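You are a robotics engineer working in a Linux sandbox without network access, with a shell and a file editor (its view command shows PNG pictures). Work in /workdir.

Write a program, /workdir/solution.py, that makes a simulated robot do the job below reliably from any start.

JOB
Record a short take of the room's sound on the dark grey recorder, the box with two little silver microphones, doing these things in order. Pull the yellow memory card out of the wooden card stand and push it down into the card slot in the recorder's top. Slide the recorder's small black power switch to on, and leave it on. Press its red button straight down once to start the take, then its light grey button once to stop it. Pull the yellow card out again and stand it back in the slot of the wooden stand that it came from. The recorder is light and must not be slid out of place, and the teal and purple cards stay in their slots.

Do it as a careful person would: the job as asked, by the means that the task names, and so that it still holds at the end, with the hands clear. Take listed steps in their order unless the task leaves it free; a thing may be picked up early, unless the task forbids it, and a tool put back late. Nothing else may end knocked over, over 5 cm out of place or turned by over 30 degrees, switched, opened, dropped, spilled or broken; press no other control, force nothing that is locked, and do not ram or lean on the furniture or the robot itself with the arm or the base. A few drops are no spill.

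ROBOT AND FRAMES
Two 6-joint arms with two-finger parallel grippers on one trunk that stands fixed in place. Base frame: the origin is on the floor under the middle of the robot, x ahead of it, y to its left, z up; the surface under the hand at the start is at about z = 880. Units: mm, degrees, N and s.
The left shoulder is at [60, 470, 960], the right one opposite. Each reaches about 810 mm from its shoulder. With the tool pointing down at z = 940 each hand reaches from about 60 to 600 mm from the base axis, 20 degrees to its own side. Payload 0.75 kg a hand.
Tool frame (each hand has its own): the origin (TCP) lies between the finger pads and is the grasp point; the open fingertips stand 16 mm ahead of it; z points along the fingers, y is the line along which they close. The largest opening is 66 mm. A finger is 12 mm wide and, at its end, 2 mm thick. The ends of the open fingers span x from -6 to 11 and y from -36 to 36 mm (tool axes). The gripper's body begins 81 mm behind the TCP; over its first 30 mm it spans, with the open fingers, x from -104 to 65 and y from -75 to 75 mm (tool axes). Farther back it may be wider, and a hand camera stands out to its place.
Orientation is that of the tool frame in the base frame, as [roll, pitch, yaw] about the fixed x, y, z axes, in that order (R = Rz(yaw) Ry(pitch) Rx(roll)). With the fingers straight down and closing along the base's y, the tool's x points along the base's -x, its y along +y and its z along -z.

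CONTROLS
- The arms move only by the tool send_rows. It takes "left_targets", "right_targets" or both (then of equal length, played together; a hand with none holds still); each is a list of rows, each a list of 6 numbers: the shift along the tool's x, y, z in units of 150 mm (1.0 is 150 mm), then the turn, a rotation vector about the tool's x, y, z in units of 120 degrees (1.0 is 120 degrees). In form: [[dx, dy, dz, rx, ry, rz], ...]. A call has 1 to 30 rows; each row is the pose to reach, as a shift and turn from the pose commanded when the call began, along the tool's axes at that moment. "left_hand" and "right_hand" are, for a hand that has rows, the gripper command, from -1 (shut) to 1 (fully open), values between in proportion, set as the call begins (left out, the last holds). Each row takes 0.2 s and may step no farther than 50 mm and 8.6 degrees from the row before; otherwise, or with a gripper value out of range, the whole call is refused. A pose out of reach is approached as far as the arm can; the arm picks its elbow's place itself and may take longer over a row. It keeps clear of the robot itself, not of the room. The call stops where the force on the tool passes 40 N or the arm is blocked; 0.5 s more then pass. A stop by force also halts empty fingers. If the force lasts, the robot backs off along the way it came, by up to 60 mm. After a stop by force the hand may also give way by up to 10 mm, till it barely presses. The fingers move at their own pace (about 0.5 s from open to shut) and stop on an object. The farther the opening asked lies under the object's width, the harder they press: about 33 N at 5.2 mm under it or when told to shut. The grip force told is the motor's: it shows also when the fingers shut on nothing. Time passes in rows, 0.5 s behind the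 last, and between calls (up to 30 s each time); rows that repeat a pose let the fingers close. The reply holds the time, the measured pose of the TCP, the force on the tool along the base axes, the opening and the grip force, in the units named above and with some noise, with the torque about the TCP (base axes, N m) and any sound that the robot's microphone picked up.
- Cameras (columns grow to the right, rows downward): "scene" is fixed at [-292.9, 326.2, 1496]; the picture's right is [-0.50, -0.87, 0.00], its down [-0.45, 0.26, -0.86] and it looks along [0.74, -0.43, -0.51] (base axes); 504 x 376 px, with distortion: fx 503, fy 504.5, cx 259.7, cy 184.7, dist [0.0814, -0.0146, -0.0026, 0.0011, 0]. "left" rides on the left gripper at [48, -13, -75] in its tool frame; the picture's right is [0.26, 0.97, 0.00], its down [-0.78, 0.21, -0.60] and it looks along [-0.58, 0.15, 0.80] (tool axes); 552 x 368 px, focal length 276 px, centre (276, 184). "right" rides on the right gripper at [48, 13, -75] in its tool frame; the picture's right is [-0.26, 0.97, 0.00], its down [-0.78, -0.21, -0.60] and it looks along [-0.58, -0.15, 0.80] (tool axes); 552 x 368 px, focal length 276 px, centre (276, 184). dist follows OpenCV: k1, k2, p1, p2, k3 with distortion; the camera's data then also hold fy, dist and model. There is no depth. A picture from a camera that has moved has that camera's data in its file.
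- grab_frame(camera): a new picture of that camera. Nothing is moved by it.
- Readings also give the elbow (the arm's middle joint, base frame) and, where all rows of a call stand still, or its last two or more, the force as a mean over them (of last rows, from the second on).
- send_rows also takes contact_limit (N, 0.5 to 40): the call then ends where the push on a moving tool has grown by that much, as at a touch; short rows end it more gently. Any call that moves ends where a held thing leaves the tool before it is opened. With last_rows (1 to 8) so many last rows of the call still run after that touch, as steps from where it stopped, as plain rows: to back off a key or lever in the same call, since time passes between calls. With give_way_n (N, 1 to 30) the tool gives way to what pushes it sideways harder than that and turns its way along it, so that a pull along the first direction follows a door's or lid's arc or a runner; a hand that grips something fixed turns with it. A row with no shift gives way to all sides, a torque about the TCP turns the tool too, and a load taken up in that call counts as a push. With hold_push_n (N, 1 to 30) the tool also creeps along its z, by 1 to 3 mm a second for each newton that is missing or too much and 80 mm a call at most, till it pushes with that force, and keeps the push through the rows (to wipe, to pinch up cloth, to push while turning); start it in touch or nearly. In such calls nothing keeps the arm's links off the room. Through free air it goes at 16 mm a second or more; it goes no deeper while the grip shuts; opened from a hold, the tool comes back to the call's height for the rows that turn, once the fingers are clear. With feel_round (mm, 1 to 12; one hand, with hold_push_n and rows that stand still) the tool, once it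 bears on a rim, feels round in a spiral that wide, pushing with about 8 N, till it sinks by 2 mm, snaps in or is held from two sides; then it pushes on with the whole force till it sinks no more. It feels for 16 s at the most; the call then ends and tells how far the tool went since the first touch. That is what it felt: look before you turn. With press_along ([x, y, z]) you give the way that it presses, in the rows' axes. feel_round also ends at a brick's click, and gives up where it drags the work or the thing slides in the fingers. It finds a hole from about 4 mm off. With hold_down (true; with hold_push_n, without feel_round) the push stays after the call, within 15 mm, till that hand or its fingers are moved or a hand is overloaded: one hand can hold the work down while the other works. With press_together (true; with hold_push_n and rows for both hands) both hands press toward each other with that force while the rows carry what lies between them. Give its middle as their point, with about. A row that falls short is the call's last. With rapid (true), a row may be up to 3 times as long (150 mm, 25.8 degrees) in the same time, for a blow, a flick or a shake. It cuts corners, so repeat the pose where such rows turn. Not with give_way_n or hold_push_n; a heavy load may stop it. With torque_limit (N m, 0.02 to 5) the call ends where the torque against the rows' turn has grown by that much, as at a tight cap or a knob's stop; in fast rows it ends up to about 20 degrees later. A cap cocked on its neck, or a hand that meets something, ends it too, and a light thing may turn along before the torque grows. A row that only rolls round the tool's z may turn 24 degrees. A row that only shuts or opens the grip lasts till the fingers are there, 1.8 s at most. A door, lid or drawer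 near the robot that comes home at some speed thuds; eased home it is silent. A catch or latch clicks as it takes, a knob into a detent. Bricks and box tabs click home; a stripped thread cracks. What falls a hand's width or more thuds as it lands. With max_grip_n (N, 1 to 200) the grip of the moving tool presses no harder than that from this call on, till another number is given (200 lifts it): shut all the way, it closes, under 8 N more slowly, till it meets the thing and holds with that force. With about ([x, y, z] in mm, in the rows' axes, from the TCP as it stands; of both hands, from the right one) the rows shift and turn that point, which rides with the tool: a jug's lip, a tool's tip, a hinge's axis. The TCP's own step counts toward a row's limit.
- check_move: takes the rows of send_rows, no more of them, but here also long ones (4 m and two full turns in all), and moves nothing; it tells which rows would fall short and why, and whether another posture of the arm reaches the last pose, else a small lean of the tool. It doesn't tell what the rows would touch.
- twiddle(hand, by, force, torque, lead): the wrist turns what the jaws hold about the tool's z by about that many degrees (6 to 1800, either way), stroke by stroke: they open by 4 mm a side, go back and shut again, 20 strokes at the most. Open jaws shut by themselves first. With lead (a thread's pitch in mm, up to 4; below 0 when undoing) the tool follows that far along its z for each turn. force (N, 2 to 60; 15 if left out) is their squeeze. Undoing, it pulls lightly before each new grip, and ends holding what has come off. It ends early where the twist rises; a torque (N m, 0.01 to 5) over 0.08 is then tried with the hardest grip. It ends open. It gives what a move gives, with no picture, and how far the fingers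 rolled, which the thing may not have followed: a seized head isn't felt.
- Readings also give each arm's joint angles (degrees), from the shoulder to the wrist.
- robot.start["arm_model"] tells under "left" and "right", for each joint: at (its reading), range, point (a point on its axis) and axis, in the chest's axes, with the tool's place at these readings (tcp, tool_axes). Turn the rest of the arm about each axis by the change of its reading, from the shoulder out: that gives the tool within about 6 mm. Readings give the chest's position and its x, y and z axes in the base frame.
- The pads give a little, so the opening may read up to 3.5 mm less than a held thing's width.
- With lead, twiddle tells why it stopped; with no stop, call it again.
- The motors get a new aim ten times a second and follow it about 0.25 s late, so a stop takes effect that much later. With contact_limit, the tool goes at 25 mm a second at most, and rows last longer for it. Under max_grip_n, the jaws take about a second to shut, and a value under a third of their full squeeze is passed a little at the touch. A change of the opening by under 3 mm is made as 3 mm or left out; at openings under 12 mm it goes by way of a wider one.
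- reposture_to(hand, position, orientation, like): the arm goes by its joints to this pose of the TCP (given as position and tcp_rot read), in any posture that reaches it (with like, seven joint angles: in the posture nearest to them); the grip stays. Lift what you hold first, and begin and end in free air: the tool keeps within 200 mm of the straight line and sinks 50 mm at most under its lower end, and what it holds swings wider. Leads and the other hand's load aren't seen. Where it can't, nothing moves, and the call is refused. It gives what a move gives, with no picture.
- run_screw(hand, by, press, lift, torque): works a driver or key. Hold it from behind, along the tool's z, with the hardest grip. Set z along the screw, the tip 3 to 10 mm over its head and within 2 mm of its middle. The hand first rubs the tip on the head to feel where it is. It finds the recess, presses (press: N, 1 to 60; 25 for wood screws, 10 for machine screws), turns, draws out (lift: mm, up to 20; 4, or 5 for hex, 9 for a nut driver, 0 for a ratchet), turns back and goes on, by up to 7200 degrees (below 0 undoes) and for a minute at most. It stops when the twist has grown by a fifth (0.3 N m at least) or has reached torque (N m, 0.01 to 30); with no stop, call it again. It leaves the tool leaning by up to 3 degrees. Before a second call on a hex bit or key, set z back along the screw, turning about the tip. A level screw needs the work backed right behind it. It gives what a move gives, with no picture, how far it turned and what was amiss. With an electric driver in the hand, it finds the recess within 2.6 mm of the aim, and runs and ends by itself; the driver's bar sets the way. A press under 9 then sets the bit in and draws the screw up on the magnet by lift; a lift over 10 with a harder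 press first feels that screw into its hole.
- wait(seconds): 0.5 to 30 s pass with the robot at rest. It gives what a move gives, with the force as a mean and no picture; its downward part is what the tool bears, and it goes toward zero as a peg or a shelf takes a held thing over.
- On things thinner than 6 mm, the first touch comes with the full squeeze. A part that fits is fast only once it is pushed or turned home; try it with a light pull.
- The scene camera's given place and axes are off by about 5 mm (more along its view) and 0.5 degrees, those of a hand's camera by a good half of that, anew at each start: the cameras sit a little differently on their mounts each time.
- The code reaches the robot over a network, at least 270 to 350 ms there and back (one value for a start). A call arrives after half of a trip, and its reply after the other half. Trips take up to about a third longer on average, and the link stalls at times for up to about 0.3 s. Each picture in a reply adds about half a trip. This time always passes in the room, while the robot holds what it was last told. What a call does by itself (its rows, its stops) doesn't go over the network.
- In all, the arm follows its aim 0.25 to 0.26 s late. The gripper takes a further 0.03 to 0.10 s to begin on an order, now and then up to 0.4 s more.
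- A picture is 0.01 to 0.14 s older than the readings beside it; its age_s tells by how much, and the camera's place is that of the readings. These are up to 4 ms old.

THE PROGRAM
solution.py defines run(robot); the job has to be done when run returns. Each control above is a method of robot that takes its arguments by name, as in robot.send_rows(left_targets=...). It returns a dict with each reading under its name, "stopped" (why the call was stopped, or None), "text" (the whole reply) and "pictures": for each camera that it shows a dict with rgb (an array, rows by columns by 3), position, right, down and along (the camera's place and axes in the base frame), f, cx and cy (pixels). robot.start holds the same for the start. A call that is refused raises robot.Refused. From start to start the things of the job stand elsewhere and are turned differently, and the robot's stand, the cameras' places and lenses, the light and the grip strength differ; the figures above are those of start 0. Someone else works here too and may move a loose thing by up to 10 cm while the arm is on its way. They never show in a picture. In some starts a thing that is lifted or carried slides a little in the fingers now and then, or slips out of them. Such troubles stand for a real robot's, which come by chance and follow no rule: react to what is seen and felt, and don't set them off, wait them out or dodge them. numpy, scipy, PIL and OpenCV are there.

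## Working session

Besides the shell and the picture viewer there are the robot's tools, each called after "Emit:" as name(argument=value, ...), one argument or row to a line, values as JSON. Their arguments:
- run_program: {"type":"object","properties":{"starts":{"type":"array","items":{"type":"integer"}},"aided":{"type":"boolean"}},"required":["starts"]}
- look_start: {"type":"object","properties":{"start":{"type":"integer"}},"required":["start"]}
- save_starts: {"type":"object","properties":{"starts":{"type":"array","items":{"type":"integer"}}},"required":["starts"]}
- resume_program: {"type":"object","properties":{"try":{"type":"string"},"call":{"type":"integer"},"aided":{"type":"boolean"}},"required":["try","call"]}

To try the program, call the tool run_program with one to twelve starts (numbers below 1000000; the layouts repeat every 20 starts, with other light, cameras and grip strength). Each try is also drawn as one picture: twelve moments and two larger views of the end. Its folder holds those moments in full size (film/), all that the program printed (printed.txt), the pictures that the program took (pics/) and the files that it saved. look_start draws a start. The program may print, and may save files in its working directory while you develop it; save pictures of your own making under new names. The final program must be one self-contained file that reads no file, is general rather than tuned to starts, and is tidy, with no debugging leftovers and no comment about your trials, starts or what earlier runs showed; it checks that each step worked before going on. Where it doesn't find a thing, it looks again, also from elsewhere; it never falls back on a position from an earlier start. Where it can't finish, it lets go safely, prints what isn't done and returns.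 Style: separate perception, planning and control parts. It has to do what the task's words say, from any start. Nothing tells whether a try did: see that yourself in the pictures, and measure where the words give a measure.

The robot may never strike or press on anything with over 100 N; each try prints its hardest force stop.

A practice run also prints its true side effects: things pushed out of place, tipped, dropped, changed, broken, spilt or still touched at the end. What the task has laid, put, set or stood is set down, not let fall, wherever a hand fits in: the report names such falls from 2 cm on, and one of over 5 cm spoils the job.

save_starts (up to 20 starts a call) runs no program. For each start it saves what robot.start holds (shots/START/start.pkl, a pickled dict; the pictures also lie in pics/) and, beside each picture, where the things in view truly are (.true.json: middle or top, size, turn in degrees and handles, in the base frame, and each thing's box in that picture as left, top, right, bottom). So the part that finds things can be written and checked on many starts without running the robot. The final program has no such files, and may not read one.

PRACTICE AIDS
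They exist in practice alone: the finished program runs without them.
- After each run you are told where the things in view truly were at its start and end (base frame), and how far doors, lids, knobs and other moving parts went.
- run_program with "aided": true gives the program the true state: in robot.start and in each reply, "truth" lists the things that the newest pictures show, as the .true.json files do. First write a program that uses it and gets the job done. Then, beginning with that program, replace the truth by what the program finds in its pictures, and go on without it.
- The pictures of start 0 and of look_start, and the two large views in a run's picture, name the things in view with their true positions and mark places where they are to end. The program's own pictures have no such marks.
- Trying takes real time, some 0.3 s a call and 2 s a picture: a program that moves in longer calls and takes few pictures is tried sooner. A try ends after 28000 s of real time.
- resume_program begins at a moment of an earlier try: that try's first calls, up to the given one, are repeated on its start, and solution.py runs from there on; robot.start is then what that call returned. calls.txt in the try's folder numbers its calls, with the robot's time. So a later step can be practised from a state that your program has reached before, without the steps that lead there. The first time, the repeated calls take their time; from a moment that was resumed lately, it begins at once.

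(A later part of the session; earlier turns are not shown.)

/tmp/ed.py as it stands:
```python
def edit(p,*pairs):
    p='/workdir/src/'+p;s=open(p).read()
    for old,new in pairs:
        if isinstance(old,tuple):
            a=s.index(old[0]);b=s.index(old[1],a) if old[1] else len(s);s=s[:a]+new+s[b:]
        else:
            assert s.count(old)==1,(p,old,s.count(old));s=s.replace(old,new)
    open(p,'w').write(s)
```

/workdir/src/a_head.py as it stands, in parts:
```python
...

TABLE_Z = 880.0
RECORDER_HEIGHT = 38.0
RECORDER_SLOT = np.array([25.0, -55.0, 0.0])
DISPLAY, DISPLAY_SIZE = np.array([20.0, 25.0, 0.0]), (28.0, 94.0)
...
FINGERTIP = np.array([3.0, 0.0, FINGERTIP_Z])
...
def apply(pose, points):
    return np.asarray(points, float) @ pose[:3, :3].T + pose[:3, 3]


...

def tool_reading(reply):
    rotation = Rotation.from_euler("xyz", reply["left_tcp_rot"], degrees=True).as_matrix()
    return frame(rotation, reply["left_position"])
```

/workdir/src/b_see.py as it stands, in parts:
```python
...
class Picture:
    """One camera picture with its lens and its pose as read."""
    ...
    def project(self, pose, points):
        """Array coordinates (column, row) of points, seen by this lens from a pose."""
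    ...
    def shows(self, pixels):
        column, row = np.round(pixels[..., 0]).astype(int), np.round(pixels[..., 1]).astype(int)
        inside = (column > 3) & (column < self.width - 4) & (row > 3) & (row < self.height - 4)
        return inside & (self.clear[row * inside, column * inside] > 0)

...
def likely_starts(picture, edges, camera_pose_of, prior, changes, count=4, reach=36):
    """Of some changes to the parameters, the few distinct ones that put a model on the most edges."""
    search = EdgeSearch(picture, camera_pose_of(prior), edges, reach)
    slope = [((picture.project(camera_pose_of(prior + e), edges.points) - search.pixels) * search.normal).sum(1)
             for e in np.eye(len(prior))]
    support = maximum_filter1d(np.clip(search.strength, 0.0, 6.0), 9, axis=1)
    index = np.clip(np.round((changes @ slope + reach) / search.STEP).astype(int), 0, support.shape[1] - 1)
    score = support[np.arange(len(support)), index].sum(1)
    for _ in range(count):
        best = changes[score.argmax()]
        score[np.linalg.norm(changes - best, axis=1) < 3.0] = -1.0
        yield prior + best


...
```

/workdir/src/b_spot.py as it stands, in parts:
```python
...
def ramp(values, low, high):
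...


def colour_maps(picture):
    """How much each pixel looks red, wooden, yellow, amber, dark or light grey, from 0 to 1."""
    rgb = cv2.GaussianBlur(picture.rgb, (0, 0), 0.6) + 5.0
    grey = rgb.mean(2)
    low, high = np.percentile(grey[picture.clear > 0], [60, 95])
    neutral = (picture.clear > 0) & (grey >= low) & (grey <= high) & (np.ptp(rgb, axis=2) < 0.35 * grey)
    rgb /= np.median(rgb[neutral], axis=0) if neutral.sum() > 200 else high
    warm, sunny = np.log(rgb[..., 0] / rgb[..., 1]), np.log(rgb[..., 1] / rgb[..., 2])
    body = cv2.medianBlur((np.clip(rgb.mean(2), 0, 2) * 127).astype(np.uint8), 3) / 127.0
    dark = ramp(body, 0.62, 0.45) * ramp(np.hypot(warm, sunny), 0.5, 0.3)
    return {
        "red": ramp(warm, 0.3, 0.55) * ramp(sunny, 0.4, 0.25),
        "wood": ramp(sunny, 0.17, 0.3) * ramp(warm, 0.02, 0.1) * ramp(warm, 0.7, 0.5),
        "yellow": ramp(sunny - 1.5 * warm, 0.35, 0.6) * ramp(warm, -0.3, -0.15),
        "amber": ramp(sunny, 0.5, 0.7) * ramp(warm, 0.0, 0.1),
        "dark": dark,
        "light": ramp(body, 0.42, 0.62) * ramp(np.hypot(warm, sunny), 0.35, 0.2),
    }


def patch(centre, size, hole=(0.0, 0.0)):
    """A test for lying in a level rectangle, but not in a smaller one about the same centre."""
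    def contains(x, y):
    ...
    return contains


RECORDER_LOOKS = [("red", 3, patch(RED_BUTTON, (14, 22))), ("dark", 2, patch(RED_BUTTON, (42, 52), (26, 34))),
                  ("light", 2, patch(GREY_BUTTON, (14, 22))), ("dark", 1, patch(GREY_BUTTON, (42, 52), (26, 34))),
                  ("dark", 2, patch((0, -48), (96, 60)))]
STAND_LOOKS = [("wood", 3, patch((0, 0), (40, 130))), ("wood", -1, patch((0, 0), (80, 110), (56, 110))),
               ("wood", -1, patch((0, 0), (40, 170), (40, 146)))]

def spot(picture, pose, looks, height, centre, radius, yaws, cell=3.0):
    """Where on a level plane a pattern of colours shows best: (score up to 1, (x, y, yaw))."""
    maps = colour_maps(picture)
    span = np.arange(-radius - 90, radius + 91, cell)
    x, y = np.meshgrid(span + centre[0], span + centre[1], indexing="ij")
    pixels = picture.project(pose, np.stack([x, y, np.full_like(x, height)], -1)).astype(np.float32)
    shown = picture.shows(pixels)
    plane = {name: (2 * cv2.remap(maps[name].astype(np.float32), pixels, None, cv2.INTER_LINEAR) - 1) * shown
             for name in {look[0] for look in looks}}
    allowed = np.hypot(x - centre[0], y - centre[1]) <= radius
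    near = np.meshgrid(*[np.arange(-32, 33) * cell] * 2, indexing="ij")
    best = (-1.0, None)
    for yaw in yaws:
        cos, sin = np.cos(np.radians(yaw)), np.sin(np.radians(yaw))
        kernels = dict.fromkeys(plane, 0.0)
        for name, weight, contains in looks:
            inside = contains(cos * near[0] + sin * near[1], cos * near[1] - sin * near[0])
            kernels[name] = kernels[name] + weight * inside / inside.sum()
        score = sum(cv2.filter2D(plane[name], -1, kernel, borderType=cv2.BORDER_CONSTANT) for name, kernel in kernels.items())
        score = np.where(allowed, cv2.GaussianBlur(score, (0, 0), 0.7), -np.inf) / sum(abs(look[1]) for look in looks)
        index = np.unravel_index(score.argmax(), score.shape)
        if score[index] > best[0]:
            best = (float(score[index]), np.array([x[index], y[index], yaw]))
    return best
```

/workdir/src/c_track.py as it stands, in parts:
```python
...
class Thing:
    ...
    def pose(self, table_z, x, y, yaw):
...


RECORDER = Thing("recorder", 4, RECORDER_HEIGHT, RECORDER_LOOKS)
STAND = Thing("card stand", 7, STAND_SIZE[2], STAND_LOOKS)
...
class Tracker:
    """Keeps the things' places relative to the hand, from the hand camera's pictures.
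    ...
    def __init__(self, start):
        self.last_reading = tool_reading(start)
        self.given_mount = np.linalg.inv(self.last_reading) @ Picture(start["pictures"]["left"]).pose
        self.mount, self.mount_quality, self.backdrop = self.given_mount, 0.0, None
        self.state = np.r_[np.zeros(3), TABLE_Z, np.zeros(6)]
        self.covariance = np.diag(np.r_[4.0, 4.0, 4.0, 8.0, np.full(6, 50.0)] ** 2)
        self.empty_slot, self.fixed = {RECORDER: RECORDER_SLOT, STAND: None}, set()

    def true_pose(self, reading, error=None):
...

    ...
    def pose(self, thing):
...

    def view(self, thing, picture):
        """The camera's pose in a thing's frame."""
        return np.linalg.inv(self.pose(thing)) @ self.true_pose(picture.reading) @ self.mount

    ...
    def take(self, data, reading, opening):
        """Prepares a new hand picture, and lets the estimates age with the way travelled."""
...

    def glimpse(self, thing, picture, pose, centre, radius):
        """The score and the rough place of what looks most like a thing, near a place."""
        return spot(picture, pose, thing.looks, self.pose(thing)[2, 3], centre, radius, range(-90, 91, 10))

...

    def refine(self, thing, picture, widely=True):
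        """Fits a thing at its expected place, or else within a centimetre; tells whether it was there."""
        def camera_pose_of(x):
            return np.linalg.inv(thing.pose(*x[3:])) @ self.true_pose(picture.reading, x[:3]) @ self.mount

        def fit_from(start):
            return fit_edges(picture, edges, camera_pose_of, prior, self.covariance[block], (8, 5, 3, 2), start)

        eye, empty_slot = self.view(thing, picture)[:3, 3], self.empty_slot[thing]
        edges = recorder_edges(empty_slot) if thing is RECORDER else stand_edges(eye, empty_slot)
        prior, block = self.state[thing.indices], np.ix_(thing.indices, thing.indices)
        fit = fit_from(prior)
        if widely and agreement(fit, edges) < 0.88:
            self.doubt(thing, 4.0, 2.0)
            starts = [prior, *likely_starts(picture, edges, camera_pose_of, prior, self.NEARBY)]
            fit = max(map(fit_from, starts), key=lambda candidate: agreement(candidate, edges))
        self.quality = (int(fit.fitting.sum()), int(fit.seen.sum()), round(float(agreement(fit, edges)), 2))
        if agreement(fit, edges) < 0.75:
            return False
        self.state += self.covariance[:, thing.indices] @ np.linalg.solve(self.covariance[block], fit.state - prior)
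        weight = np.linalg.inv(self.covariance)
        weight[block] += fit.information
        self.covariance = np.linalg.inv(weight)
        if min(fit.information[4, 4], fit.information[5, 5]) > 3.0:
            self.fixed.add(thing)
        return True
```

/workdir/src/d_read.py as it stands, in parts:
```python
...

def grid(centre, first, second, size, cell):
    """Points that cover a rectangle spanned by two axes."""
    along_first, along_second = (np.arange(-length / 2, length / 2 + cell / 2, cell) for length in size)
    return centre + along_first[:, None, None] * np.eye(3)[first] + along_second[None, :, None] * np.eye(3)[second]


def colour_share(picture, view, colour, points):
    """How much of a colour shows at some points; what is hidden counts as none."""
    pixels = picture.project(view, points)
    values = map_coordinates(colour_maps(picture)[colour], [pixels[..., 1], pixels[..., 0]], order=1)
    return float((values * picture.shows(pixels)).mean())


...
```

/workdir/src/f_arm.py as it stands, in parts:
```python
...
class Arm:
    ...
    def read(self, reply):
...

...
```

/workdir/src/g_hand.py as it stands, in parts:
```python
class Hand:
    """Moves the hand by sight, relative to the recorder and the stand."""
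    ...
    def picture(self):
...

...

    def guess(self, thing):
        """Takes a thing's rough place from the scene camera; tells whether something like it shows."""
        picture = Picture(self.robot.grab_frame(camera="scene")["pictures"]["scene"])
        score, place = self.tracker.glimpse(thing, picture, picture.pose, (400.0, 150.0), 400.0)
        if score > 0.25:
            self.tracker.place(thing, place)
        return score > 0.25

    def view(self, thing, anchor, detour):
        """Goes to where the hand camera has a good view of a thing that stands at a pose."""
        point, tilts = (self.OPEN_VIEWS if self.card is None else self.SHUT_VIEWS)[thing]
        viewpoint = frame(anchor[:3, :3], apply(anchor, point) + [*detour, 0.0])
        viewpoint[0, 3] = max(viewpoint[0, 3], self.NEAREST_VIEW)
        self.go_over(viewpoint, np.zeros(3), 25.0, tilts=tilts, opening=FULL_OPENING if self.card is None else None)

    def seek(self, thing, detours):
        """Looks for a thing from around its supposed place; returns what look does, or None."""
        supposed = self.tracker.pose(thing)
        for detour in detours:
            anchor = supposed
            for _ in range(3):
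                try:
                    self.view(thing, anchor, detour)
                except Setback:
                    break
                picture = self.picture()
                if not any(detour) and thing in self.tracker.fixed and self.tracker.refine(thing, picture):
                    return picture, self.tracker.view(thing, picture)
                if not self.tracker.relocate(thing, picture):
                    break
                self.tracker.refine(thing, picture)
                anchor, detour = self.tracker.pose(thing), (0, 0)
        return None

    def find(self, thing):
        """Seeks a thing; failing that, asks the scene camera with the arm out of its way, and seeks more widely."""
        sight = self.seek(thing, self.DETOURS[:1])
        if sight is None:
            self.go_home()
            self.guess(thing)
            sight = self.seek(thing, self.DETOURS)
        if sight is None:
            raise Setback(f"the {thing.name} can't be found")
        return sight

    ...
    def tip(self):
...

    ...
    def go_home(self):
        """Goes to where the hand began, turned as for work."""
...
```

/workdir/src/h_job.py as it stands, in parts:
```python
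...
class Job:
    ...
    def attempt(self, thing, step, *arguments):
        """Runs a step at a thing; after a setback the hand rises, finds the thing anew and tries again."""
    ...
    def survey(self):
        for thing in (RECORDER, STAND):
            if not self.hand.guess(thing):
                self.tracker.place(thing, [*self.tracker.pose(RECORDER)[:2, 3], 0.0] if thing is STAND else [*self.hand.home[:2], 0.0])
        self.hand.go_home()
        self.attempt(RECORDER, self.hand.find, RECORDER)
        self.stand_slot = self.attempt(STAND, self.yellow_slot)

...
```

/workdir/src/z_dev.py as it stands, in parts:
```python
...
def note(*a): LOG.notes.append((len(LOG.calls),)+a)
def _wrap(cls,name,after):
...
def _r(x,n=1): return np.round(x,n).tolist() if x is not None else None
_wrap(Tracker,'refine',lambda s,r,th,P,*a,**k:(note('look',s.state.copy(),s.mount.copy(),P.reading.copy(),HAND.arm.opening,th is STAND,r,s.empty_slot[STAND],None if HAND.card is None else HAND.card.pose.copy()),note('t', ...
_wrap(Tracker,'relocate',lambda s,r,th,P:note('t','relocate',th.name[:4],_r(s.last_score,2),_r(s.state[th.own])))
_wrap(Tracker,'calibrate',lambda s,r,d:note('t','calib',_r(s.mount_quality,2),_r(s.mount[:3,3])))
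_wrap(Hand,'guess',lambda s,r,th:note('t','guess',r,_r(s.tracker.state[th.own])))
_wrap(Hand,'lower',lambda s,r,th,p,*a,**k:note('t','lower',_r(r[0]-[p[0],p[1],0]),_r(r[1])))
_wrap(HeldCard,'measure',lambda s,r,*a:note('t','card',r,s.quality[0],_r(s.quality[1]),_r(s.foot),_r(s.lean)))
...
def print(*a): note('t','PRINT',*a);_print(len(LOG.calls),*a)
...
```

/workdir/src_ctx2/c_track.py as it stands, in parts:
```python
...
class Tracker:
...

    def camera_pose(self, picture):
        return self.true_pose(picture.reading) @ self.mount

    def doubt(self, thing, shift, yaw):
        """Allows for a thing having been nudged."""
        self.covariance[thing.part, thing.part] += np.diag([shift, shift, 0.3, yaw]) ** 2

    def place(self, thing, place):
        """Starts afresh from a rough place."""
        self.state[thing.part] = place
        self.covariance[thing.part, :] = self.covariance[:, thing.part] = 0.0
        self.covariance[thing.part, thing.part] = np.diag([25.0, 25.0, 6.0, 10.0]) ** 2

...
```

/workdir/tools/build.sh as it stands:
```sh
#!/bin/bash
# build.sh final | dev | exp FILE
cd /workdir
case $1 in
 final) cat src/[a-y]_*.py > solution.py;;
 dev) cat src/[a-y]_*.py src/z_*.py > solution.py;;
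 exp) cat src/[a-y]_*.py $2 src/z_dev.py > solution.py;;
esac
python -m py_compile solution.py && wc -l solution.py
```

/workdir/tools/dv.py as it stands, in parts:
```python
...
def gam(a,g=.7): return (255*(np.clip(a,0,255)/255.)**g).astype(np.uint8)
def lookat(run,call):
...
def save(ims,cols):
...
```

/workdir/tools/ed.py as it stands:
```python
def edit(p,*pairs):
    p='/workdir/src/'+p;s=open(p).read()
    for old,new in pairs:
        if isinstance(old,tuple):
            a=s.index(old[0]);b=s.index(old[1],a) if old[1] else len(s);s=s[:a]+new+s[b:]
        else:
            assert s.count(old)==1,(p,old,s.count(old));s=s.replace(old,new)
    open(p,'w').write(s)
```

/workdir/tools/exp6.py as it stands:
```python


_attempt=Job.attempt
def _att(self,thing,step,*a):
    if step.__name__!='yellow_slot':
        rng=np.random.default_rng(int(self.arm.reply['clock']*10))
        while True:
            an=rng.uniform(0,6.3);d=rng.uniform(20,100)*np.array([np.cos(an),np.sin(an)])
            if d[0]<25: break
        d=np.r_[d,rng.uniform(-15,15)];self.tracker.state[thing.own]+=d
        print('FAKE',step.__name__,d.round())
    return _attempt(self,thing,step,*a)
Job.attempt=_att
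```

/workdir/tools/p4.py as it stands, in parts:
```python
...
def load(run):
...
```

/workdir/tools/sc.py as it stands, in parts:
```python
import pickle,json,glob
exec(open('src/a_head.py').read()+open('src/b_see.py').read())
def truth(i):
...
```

```bash
cd /workdir; python3 - <<'E'
exec(open('tools/ed.py').read())
edit('b_spot.py',('"wood": ramp(sunny, 0.17, 0.3) * ramp(warm','"wood": ramp(sunny, 0.17, 0.3) * ramp(sunny, 0.85, 0.65) * ramp(warm'))
E
python3 tools/scene_end.py | cut -c1-12,58-; cat > tools/scene_all.py <<'E'
exec(open('tools/dv.py').read())
import json
R=[]
for st in range(60):
    s=pickle.load(open(f'shots/{st}/start.pkl','rb'));K=Tracker(s);P=Picture(s['pictures']['scene'])
    a=[K.glimpse(th,P,P.pose,(400.,150.),400.) for th in (RECORDER,STAND)]
    R.append([st,a[0][0],a[1][0],*(a[1][1]-a[0][1]-[-20,-180,0])])
R=np.array(R);print('scores',np.percentile(R[:,1:3],[0,10,50],axis=0).T);print(R[(np.abs(R[:,3:5]).max(1)>20)|(R[:,1:3].min(1)<.35)])
E
python3 tools/scene_all.py
```

```text
019_start11 -0.15] wood [0.15 0.33] 0.6
019_start14 -0.11] wood [0.15 0.29] 0.47
019_start15 -0.14] wood [0.16 0.32] 0.53
019_start19 -0.06] wood [0.14 0.32] 0.53
019_start9 d0.16] wood [0.16 0.29] 0.53
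024_start100 -0.12] wood [0.16 0.31] 0.55
024_start101 -0.04] wood [0.16 0.3 ] 0.47
024_start103 -0.14] wood [0.14 0.34] 0.57
024_start105 -0.15] wood [0.16 0.29] 0.47
024_start112 -0.12] wood [0.14 0.3 ] 0.53
024_start113 -0.13] wood [0.13 0.31] 0.45
scores [[0.48 0.62 0.75]
 [0.31 0.72 0.78]]
[[   1.      0.53    0.33   -1.      6.      0.  ]
 [   5.      0.64    0.31  -16.     24.    -30.  ]
 [  10.      0.86    0.82  -25.      3.      0.  ]
 [  11.      0.8     0.8   -22.      6.      0.  ]
 [  23.      0.85    0.83  -22.      6.      0.  ]
 [  34.      0.86    0.82  -22.      3.      0.  ]
 [  38.      0.79    0.81  -22.      6.      0.  ]
 [  45.      0.64    0.35 -232.    228.     30.  ]
 [  57.      0.76    0.35   11.     21.     20.  ]]
```

```bash
cd /workdir; python3 - <<'E'
exec(open('tools/dv.py').read())
ims=[]
for st in (45,25,57,1):
    s=pickle.load(open(f'shots/{st}/start.pkl','rb'));K=Tracker(s);P=Picture(s['pictures']['scene'])
    im=np.ascontiguousarray(gam(P.rgb,.8))
    for th,col in ((RECORDER,(255,0,0)),(STAND,(0,255,0))):
        sc,pl=K.glimpse(th,P,P.pose,(400.,150.),400.);px=P.project(P.pose,[pl[0],pl[1],K.pose(th)[2,3]]);cv2.circle(im,tuple(px.round().astype(int)),16,col,1);print(st,th.name,round(sc,2),pl)
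    ims.append(im)
save(ims,2)
E
```

```text
45 recorder 0.64 [603. -25. -40.]
45 card stand 0.35 [351.  23. -10.]
25 recorder 0.75 [387. 164.   0.]
25 card stand 0.78 [354. -13.   0.]
57 recorder 0.76 [552. 182.   0.]
57 card stand 0.35 [543.  23.  20.]
1 recorder 0.53 [471. 185.   0.]
1 card stand 0.33 [450.  11.   0.]
```

View /workdir/pics/a.png

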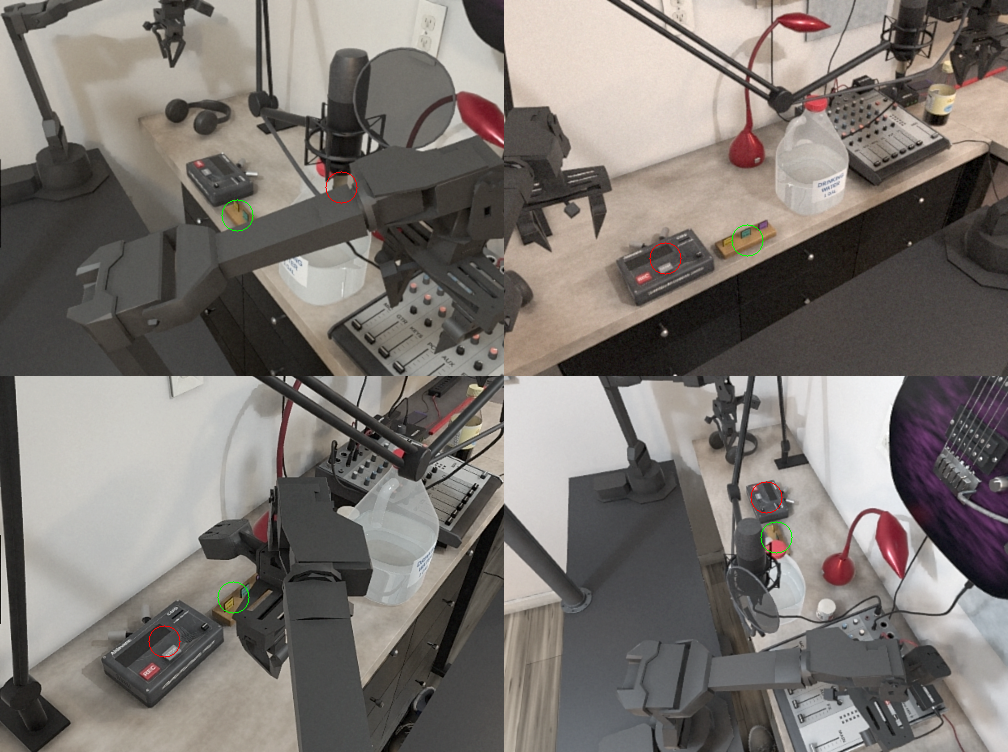

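```bash
cd /workdir; cat > tools/scene_all.py <<'E'
exec(open('tools/dv.py').read())
import json
def truth(st):
    for k in (st,st%20,st%20+20,st%20+40):
        for f in glob.glob(f'shots/{k}/pics/*.true.json'):
            T=json.load(open(f));T=T if isinstance(T,list) else T.get('things',T)
            for t in T:
                if t['name']=="recorder's red button": return np.array(t['centre'][:2])-[-28,55]
if __name__=='__main__':
  out=[]
  for st in range(60):
    s=pickle.load(open(f'shots/{st}/start.pkl','rb'));K=Tracker(s);P=Picture(s['pictures']['scene']);t=truth(st)
    H=K.take(s['pictures']['left'],tool_reading(s),66.);cam=H.reading@K.mount;row=[]
    for th,tt in ((RECORDER,t),(STAND,t+[-20,-180])):
        for Q,pose in ((P,P.pose),(H,cam)):
            sc,pl=K.glimpse(th,Q,pose,(400.,150.),400.);row.append('%2d%s'%(100*sc,' ' if np.linalg.norm(pl[:2]-tt)<50 else 'X'))
    out.append('%2d:%s %s|%s %s h%d,%d,%d'%(st,*row,*np.array(s['left_position'])/10))
  for i in range(0,60,3): print('   '.join(out[i:i+3]))
E
python3 tools/scene_all.py
```

```text
 0:77  56 |82  33  h31,27,109    1:52  29X|32  24  h36,29,109    2:73  23X|78  19X h33,42,111
 3:65  30X|76  20X h32,25,109    4:70  29 |84  40  h31,28,116    5:63  59 |30  44  h28,21,112
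 6:75  52 |75  19X h31,46,113    7:62  16X|91  20X h39,33,109    8:79  34 |76  21X h32,26,109
 9:76  44 |72  55  h26,32,117   10:86  35X|82  19X h32,47,115   11:80  63 |79  20X h30,18,109
12:74  50 |77  30  h34,23,109   13:72  45 |77  20X h33,25,109   14:77  53 |72  19X h35,41,109
15:78  60 |77  20X h31,27,115   16:76  34 |75  20X h40,35,109   17:74  50 |86  20X h34,24,109
18:78  29X|77  20X h33,33,111   19:81  22X|78  19X h38,37,109   20:73  33X|78  23  h33,31,109
21:64  23X|87  20X h35,33,109   22:65  35 |75  20X h26,32,118   23:84  53 |82  20X h27,22,114
24:49  39 |82  19X h31,27,115   25:75  56 |78  20X h34,32,109   26:78  22X|80  24  h26,39,113
27:60  63 |94  20X h34,23,109   28:77  65 |87  20X h28,21,114   29:70  62 |75  20X h32,42,118
30:70  54 |75  33  h29,33,109   31:69  56 |63  20X h33,25,111   32:62  38 |80  26X h31,27,113
33:81  47 |82  20X h33,25,109   34:86  60 |81  34  h30,44,116   35:79  36X|75  20X h37,33,109
36:80  17X|79  22  h35,32,113   37:63  69 |75  20X h29,19,111   38:79  49 |80  20X h35,28,109
39:72  23X|80  20X h31,27,115   40:76  34 |75  41  h31,32,115   41:65  50 |88  20X h37,33,109
42:72  34X|74  20X h30,28,116   43:55  32X|68  20X h32,26,109   44:51  45 |85  20X h33,25,111
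45:63X 48 |34  19X h35,39,114   46:77  54 |75  20X h35,40,112   47:64  48 |81  20X h34,27,109
48:48  32 |87  23X h30,29,115   49:81  43 |78  62  h25,33,119   50:67  38 |77  20X h32,36,111
51:78  43 |81  20X h32,26,111   52:73  26X|91  20X h35,32,109   53:64  31 |72  23  h31,27,115
54:85  70 |80  19X h36,38,111   55:80  36X|78  20X h39,33,109   56:66  35 |77  20X h31,27,109
57:76  69 |35  20X h30,18,109   58:79  35X|79  20X h35,33,111   59:78  25X|75  19X h29,35,119
```

Emit:
save_starts(
  starts=[60,61,62,63,64,65,66,67,68,69,70,71,72,73,74,75,76,77,78,79],
)

```text
shots/60: start.pkl, pics/000_scene.true.json, pics/000_right.true.json, pics/000_left.true.json
shots/61: start.pkl, pics/000_scene.true.json, pics/000_right.true.json, pics/000_left.true.json
shots/62: start.pkl, pics/000_scene.true.json, pics/000_right.true.json, pics/000_left.true.json
shots/63: start.pkl, pics/000_scene.true.json, pics/000_right.true.json, pics/000_left.true.json
shots/64: start.pkl, pics/000_scene.true.json, pics/000_right.true.json, pics/000_left.true.json
shots/65: start.pkl, pics/000_scene.true.json, pics/000_right.true.json, pics/000_left.true.json
shots/66: start.pkl, pics/000_scene.true.json, pics/000_right.true.json, pics/000_left.true.json
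shots/67: start.pkl, pics/000_scene.true.json, pics/000_right.true.json, pics/000_left.true.json
shots/68: start.pkl, pics/000_scene.true.json, pics/000_right.true.json, pics/000_left.true.json
shots/69: start.pkl, pics/000_scene.true.json, pics/000_right.true.json, pics/000_left.true.json
shots/70: start.pkl, pics/000_scene.true.json, pics/000_right.true.json, pics/000_left.true.json
shots/71: start.pkl, pics/000_scene.true.json, pics/000_right.true.json, pics/000_left.true.json
shots/72: start.pkl, pics/000_scene.true.json, pics/000_right.true.json, pics/000_left.true.json
shots/73: start.pkl, pics/000_scene.true.json, pics/000_right.true.json, pics/000_left.true.json
shots/74: start.pkl, pics/000_scene.true.json, pics/000_right.true.json, pics/000_left.true.json
shots/75: start.pkl, pics/000_scene.true.json, pics/000_right.true.json, pics/000_left.true.json
shots/76: start.pkl, pics/000_scene.true.json, pics/000_right.true.json, pics/000_left.true.json
shots/77: start.pkl, pics/000_scene.true.json, pics/000_right.true.json, pics/000_left.true.json
shots/78: start.pkl, pics/000_scene.true.json, pics/000_right.true.json, pics/000_left.true.json
shots/79: start.pkl, pics/000_scene.true.json, pics/000_right.true.json, pics/000_left.true.json
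```

Emit:
save_starts(
  starts=[80,81,82,83,84,85,86,87,88,89,90,91,92,93,94,95,96,97,98,99],
)

```text
shots/80: start.pkl, pics/000_scene.true.json, pics/000_right.true.json, pics/000_left.true.json
shots/81: start.pkl, pics/000_scene.true.json, pics/000_right.true.json, pics/000_left.true.json
shots/82: start.pkl, pics/000_scene.true.json, pics/000_right.true.json, pics/000_left.true.json
shots/83: start.pkl, pics/000_scene.true.json, pics/000_right.true.json, pics/000_left.true.json
shots/84: start.pkl, pics/000_scene.true.json, pics/000_right.true.json, pics/000_left.true.json
shots/85: start.pkl, pics/000_scene.true.json, pics/000_right.true.json, pics/000_left.true.json
shots/86: start.pkl, pics/000_scene.true.json, pics/000_right.true.json, pics/000_left.true.json
shots/87: start.pkl, pics/000_scene.true.json, pics/000_right.true.json, pics/000_left.true.json
shots/88: start.pkl, pics/000_scene.true.json, pics/000_right.true.json, pics/000_left.true.json
shots/89: start.pkl, pics/000_scene.true.json, pics/000_right.true.json, pics/000_left.true.json
shots/90: start.pkl, pics/000_scene.true.json, pics/000_right.true.json, pics/000_left.true.json
shots/91: start.pkl, pics/000_scene.true.json, pics/000_right.true.json, pics/000_left.true.json
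shots/92: start.pkl, pics/000_scene.true.json, pics/000_right.true.json, pics/000_left.true.json
shots/93: start.pkl, pics/000_scene.true.json, pics/000_right.true.json, pics/000_left.true.json
shots/94: start.pkl, pics/000_scene.true.json, pics/000_right.true.json, pics/000_left.true.json
shots/95: start.pkl, pics/000_scene.true.json, pics/000_right.true.json, pics/000_left.true.json
shots/96: start.pkl, pics/000_scene.true.json, pics/000_right.true.json, pics/000_left.true.json
shots/97: start.pkl, pics/000_scene.true.json, pics/000_right.true.json, pics/000_left.true.json
shots/98: start.pkl, pics/000_scene.true.json, pics/000_right.true.json, pics/000_left.true.json
shots/99: start.pkl, pics/000_scene.true.json, pics/000_right.true.json, pics/000_left.true.json
```

```bash
cd /workdir; python3 - <<'E'
exec(open('tools/ed.py').read())
edit('a_head.py',('maximum_filter1d','maximum_filter'))
edit('b_see.py',('maximum_filter1d(np.clip(search.strength, 0.0, 6.0), 9, axis=1)','maximum_filter(np.clip(search.strength, 0.0, 6.0), (1, 9))'))
edit('b_spot.py',(('def spot(picture',None),'''YAWS, CELL = range(-90, 91, 10), 3.0


def pattern_scores(picture, pose, looks, points):
    """How well a pattern of colours shows at each yaw and each point of a level grid, from -1 to 1."""
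    maps = colour_maps(picture)
    pixels = picture.project(pose, points).astype(np.float32)
    plane = {name: (2 * cv2.remap(maps[name].astype(np.float32), pixels, None, cv2.INTER_LINEAR) - 1) * picture.shows(pixels)
             for name, _, _ in looks}
    x, y = np.meshgrid(*[np.arange(-36, 37) * CELL] * 2, indexing="ij")
    scores = []
    for yaw in np.radians(YAWS):
        kernels = dict.fromkeys(plane, 0.0)
        for name, weight, contains in looks:
            inside = contains(np.cos(yaw) * x + np.sin(yaw) * y, np.cos(yaw) * y - np.sin(yaw) * x)
            kernels[name] = kernels[name] + weight * inside / inside.sum()
        score = sum(cv2.filter2D(plane[name], -1, kernel, borderType=cv2.BORDER_CONSTANT) for name, kernel in kernels.items())
        scores.append(cv2.GaussianBlur(score, (0, 0), 0.7))
    return np.array(scores) / sum(abs(weight) for _, weight, _ in looks)


def spot(cameras, looks, centre, radius):
    """Where near a point a pattern of colours shows best: (score, (x, y, yaw)).

    Each camera is a list of (picture, pose) and adds its best score; they need agree only roughly.
    """
    points = grid(centre, 0, 1, [2 * radius + 180] * 2, CELL)
    total = 0.0
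    for sights in cameras:
        scores = np.max([pattern_scores(picture, pose, looks, points) for picture, pose in sights], axis=0)
        total = total + 0.25 * scores + 0.75 * maximum_filter(scores, (3, 17, 17))
    total[:, np.linalg.norm(points - centre, axis=2) > radius] = -1.0
    yaw, row, column = np.unravel_index(total.argmax(), total.shape)
    return total.max(), np.array([*points[row, column, :2], YAWS[yaw]])

'''))
s=open('src/d_read.py').read()
a=s.index('def grid(');b=s.index('def colour_share')
g=s[a:b];open('src/d_read.py','w').write(s[:a]+s[b:])
edit('a_head.py',('def tool_reading(',g+'def tool_reading('))
edit('c_track.py',(('    def glimpse(','    def refine('),'''    def camera_pose(self, picture):
        return self.true_pose(picture.reading) @ self.mount

    def relocate(self, thing, cameras, centre, radius):
        """Seeks a thing by its colours all round a place; tells whether something like it shows."""
        score, place = spot(cameras, thing.looks, np.array([*centre[:2], self.pose(thing)[2, 3]]), radius)
        self.last_score = score
        if score > 0.28:
            self.place(thing, place)
        return score > 0.28

'''),
('np.linalg.inv(self.pose(thing)) @ self.true_pose(picture.reading) @ self.mount','np.linalg.inv(self.pose(thing)) @ self.camera_pose(picture)'))
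E
cat > tools/scene_all.py <<'E'
exec(open('tools/dv.py').read())
import json
def truth(st):
    for k in (st,st%20,st%20+20,st%20+40):
        for f in glob.glob(f'shots/{k}/pics/*.true.json'):
            T=json.load(open(f));T=T if isinstance(T,list) else T.get('things',T)
            for t in T:
                if t['name']=="recorder's red button": return np.array(t['centre'][:2])-[-28,55]
V={'rec':(RECORDER,RECORDER_LOOKS),
   'rec2':(RECORDER,RECORDER_LOOKS+[("dark",-2,patch((0,0),(170,210),(140,196)))]),
   'rec3':(RECORDER,RECORDER_LOOKS+[("dark",-2,patch((0,0),(170,210),(140,196))),("dark",1,patch((15,25),(70,110)))]),
   'stand':(STAND,STAND_LOOKS)}
R=collections.defaultdict(list)
for st in range(100):
    s=pickle.load(open(f'shots/{st}/start.pkl','rb'));K=Tracker(s);P=Picture(s['pictures']['scene']);t=truth(st)
    H=K.take(s['pictures']['left'],tool_reading(s),66.)
    for name,(th,looks) in V.items():
        tt=t+[-20,-180] if th is STAND else t
        centre=np.array([400,150,K.pose(th)[2,3]]);pts=grid(centre,0,1,[980]*2,CELL)
        M=[pattern_scores(Q,p,looks,pts) for Q,p in ((P,P.pose),(H,K.camera_pose(H)))];M=[.25*m+.75*maximum_filter(m,(3,17,17)) for m in M]
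        d=np.linalg.norm(pts[...,:2]-tt,axis=2);ok=np.linalg.norm(pts-centre,axis=2)<400
        R[name].append([st]+[x for m in (M[0].max(0),(M[0]+M[1]).max(0)) for x in (m[d<50].max(),m[(d>110)&ok].max())])
for k,v in R.items():
    v=np.array(v)
    for j in (1,3):
        m=v[:,j]-v[:,j+1];o=np.argsort(m)[:5];print(k,'scene' if j==1 else 'both ','true',np.percentile(v[:,j],[0,5,50]),'false',np.percentile(v[:,j+1],[50,95,100]),'margin',m[o],v[o,0])
E
time python3 tools/scene_all.py
```

```text
rec scene true [0.21 0.52 0.75] false [0.4  0.54 0.64] margin [-0.15 -0.07 -0.04 -0.01  0.01] [76. 91. 45. 48. 64.]
rec both  true [0.66 0.75 1.03] false [0.45 0.58 0.66] margin [0.16 0.18 0.22 0.26 0.27] [43. 21.  7. 48. 45.]
rec2 scene true [0.22 0.54 0.66] false [0.36 0.47 0.54] margin [-0.18  0.    0.05  0.09  0.11] [76. 48. 91. 64. 50.]
rec2 both  true [0.66 0.75 0.99] false [0.43 0.54 0.63] margin [0.21 0.25 0.29 0.3  0.32] [43. 76. 21. 77. 48.]
rec3 scene true [0.22 0.55 0.68] false [0.32 0.48 0.51] margin [-0.08  0.02  0.12  0.13  0.13] [76. 48. 91. 50. 43.]
rec3 both  true [0.69 0.78 1.02] false [0.4  0.51 0.58] margin [0.22 0.28 0.33 0.35 0.35] [43. 21. 76. 19. 48.]
stand scene true [0.31 0.63 0.78] false [0.11 0.19 0.25] margin [0.21 0.23 0.25 0.32 0.5 ] [ 1.  5. 57. 45. 97.]
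stand both  true [0.42 0.7  0.87] false [0.23 0.3  0.34] margin [0.16 0.32 0.38 0.42 0.43] [57. 45.  1. 31.  5.]
real	3m22.201s
user	3m21.787s
sys	0m2.102s
```

```bash
cd /workdir; python3 - <<'E'
exec(open('tools/ed.py').read())
edit('b_spot.py',('''                  ("dark", 2, patch((0, -48), (96, 60)))]''','''                  ("dark", 2, patch((0, -48), (96, 60))), ("dark", 1, patch((15, 25), (70, 110))),
                  ("dark", -2, patch((0, 0), (170, 210), (140, 196)))]'''))
edit('g_hand.py',
 (('    def guess(self, thing):','    def view('),'''    def overview(self, *things):
        """Takes rough places from both cameras, with the arm here and at home, as it may hide a thing."""
        scene, hand = [], []
        for at_home in (False, True):
            if at_home:
                self.go_home()
            picture = Picture(self.robot.grab_frame(camera="scene")["pictures"]["scene"])
            scene.append((picture, picture.pose))
            picture = self.picture()
            hand.append((picture, self.tracker.camera_pose(picture)))
        for thing in things:
            self.tracker.relocate(thing, [scene, hand], WORK_AREA, WORK_RADIUS)

'''),
 ('''                if not self.tracker.relocate(thing, picture):
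''','''                if not self.tracker.relocate(thing, [[(picture, self.tracker.camera_pose(picture))]], supposed[:3, 3], 130.0):
'''),
 ('''            self.go_home()
            self.guess(thing)
''','''            self.overview(thing)
'''),
 ('asks the scene camera with the arm out of its way, and seeks more widely','takes an overview and seeks it from more sides'))
edit('a_head.py',('TABLE_Z = 880.0\n','TABLE_Z = 880.0\nWORK_AREA, WORK_RADIUS = (400.0, 150.0), 400.0\n'))
edit('c_track.py',('self.state = np.r_[np.zeros(3), TABLE_Z, np.zeros(6)]','self.state = np.r_[np.zeros(3), TABLE_Z, WORK_AREA, 0.0, WORK_AREA, 0.0]'))
edit('h_job.py',(('        for thing in (RECORDER, STAND):','        self.attempt(RECORDER, self.hand.find'),'''        self.hand.overview(RECORDER, STAND)
'''))
edit('z_dev.py',("lambda s,r,th,P:note('t','relocate'","lambda s,r,th,*a:note('t','relocate'"),
 ("_wrap(Hand,'guess',lambda s,r,th:note('t','guess',r,_r(s.tracker.state[th.own])))\n",""))
E
cat > tools/reloc.py <<'E'
exec(open('tools/dv.py').read())
R=collections.defaultdict(list)
for d in sorted(glob.glob('runs/024*')+glob.glob('runs/025*')):
    run=pickle.load(open(d+'/log.pkl','rb'));last=None
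    for n in run[2]:
        if n[1]!='look' or not n[7]: continue
        K,P,th=lookat(run,n[0]);tip=apply(np.linalg.inv(K.pose(th))@K.true_pose(P.reading),FINGERTIP)
        if tip[2]<55: continue
        centre=K.pose(th)[:3,3];pts=grid(centre,0,1,[640]*2,CELL);m=pattern_scores(P,K.camera_pose(P),th.looks,pts).max(0);dd=np.linalg.norm(pts-centre,axis=2)
        R[th.name,n[9] is not None].append((m[dd<15].max(),m[(dd>100)&(dd<230)].max()))
for k,v in R.items(): v=np.array(v);print(k,len(v),'true',np.percentile(v[:,0],[0,10,50]),'false',np.percentile(v[:,1],[50,90,100]))
E
python3 tools/reloc.py
```

```text
('recorder', False) 53 true [0.27 0.45 0.58] false [0.21 0.24 0.3 ]
('card stand', False) 28 true [0.46 0.48 0.6 ] false [0.2  0.2  0.21]
('card stand', True) 31 true [0.3  0.33 0.38] false [0.16 0.19 0.2 ]
('recorder', True) 12 true [0.08 0.15 0.17] false [0.15 0.22 0.24]
```

```bash
cd /workdir; sed -i 's/if tip\[2\]<55: continue/if tip[2]<50 or (n[9] is not None and tip[1]<25) or (n[9] is None and th is RECORDER and tip[2]<63): continue/; s/R\[th.name,n\[9\] is not None\]/R[th.name,n[9] is not None,bool(tip[0]<-40)]/' tools/reloc.py; python3 tools/reloc.py
```

```text
('recorder', False, False) 25 true [0.39 0.54 0.61] false [0.22 0.24 0.3 ]
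('card stand', False, False) 34 true [0.45 0.49 0.59] false [0.2  0.2  0.21]
('card stand', True, True) 22 true [0.33 0.35 0.39] false [0.15 0.19 0.2 ]
('card stand', True, False) 14 true [0.29 0.29 0.32] false [0.16 0.18 0.2 ]
('card stand', False, True) 3 true [0.47 0.47 0.5 ] false [0.19 0.2  0.2 ]
('recorder', True, True) 3 true [0.39 0.4  0.4 ] false [0.19 0.23 0.24]
('recorder', False, True) 6 true [0.4  0.43 0.58] false [0.18 0.22 0.24]
```

```bash
cd /workdir; tools/build.sh exp tools/exp6.py
```

```text
1263 solution.py
```

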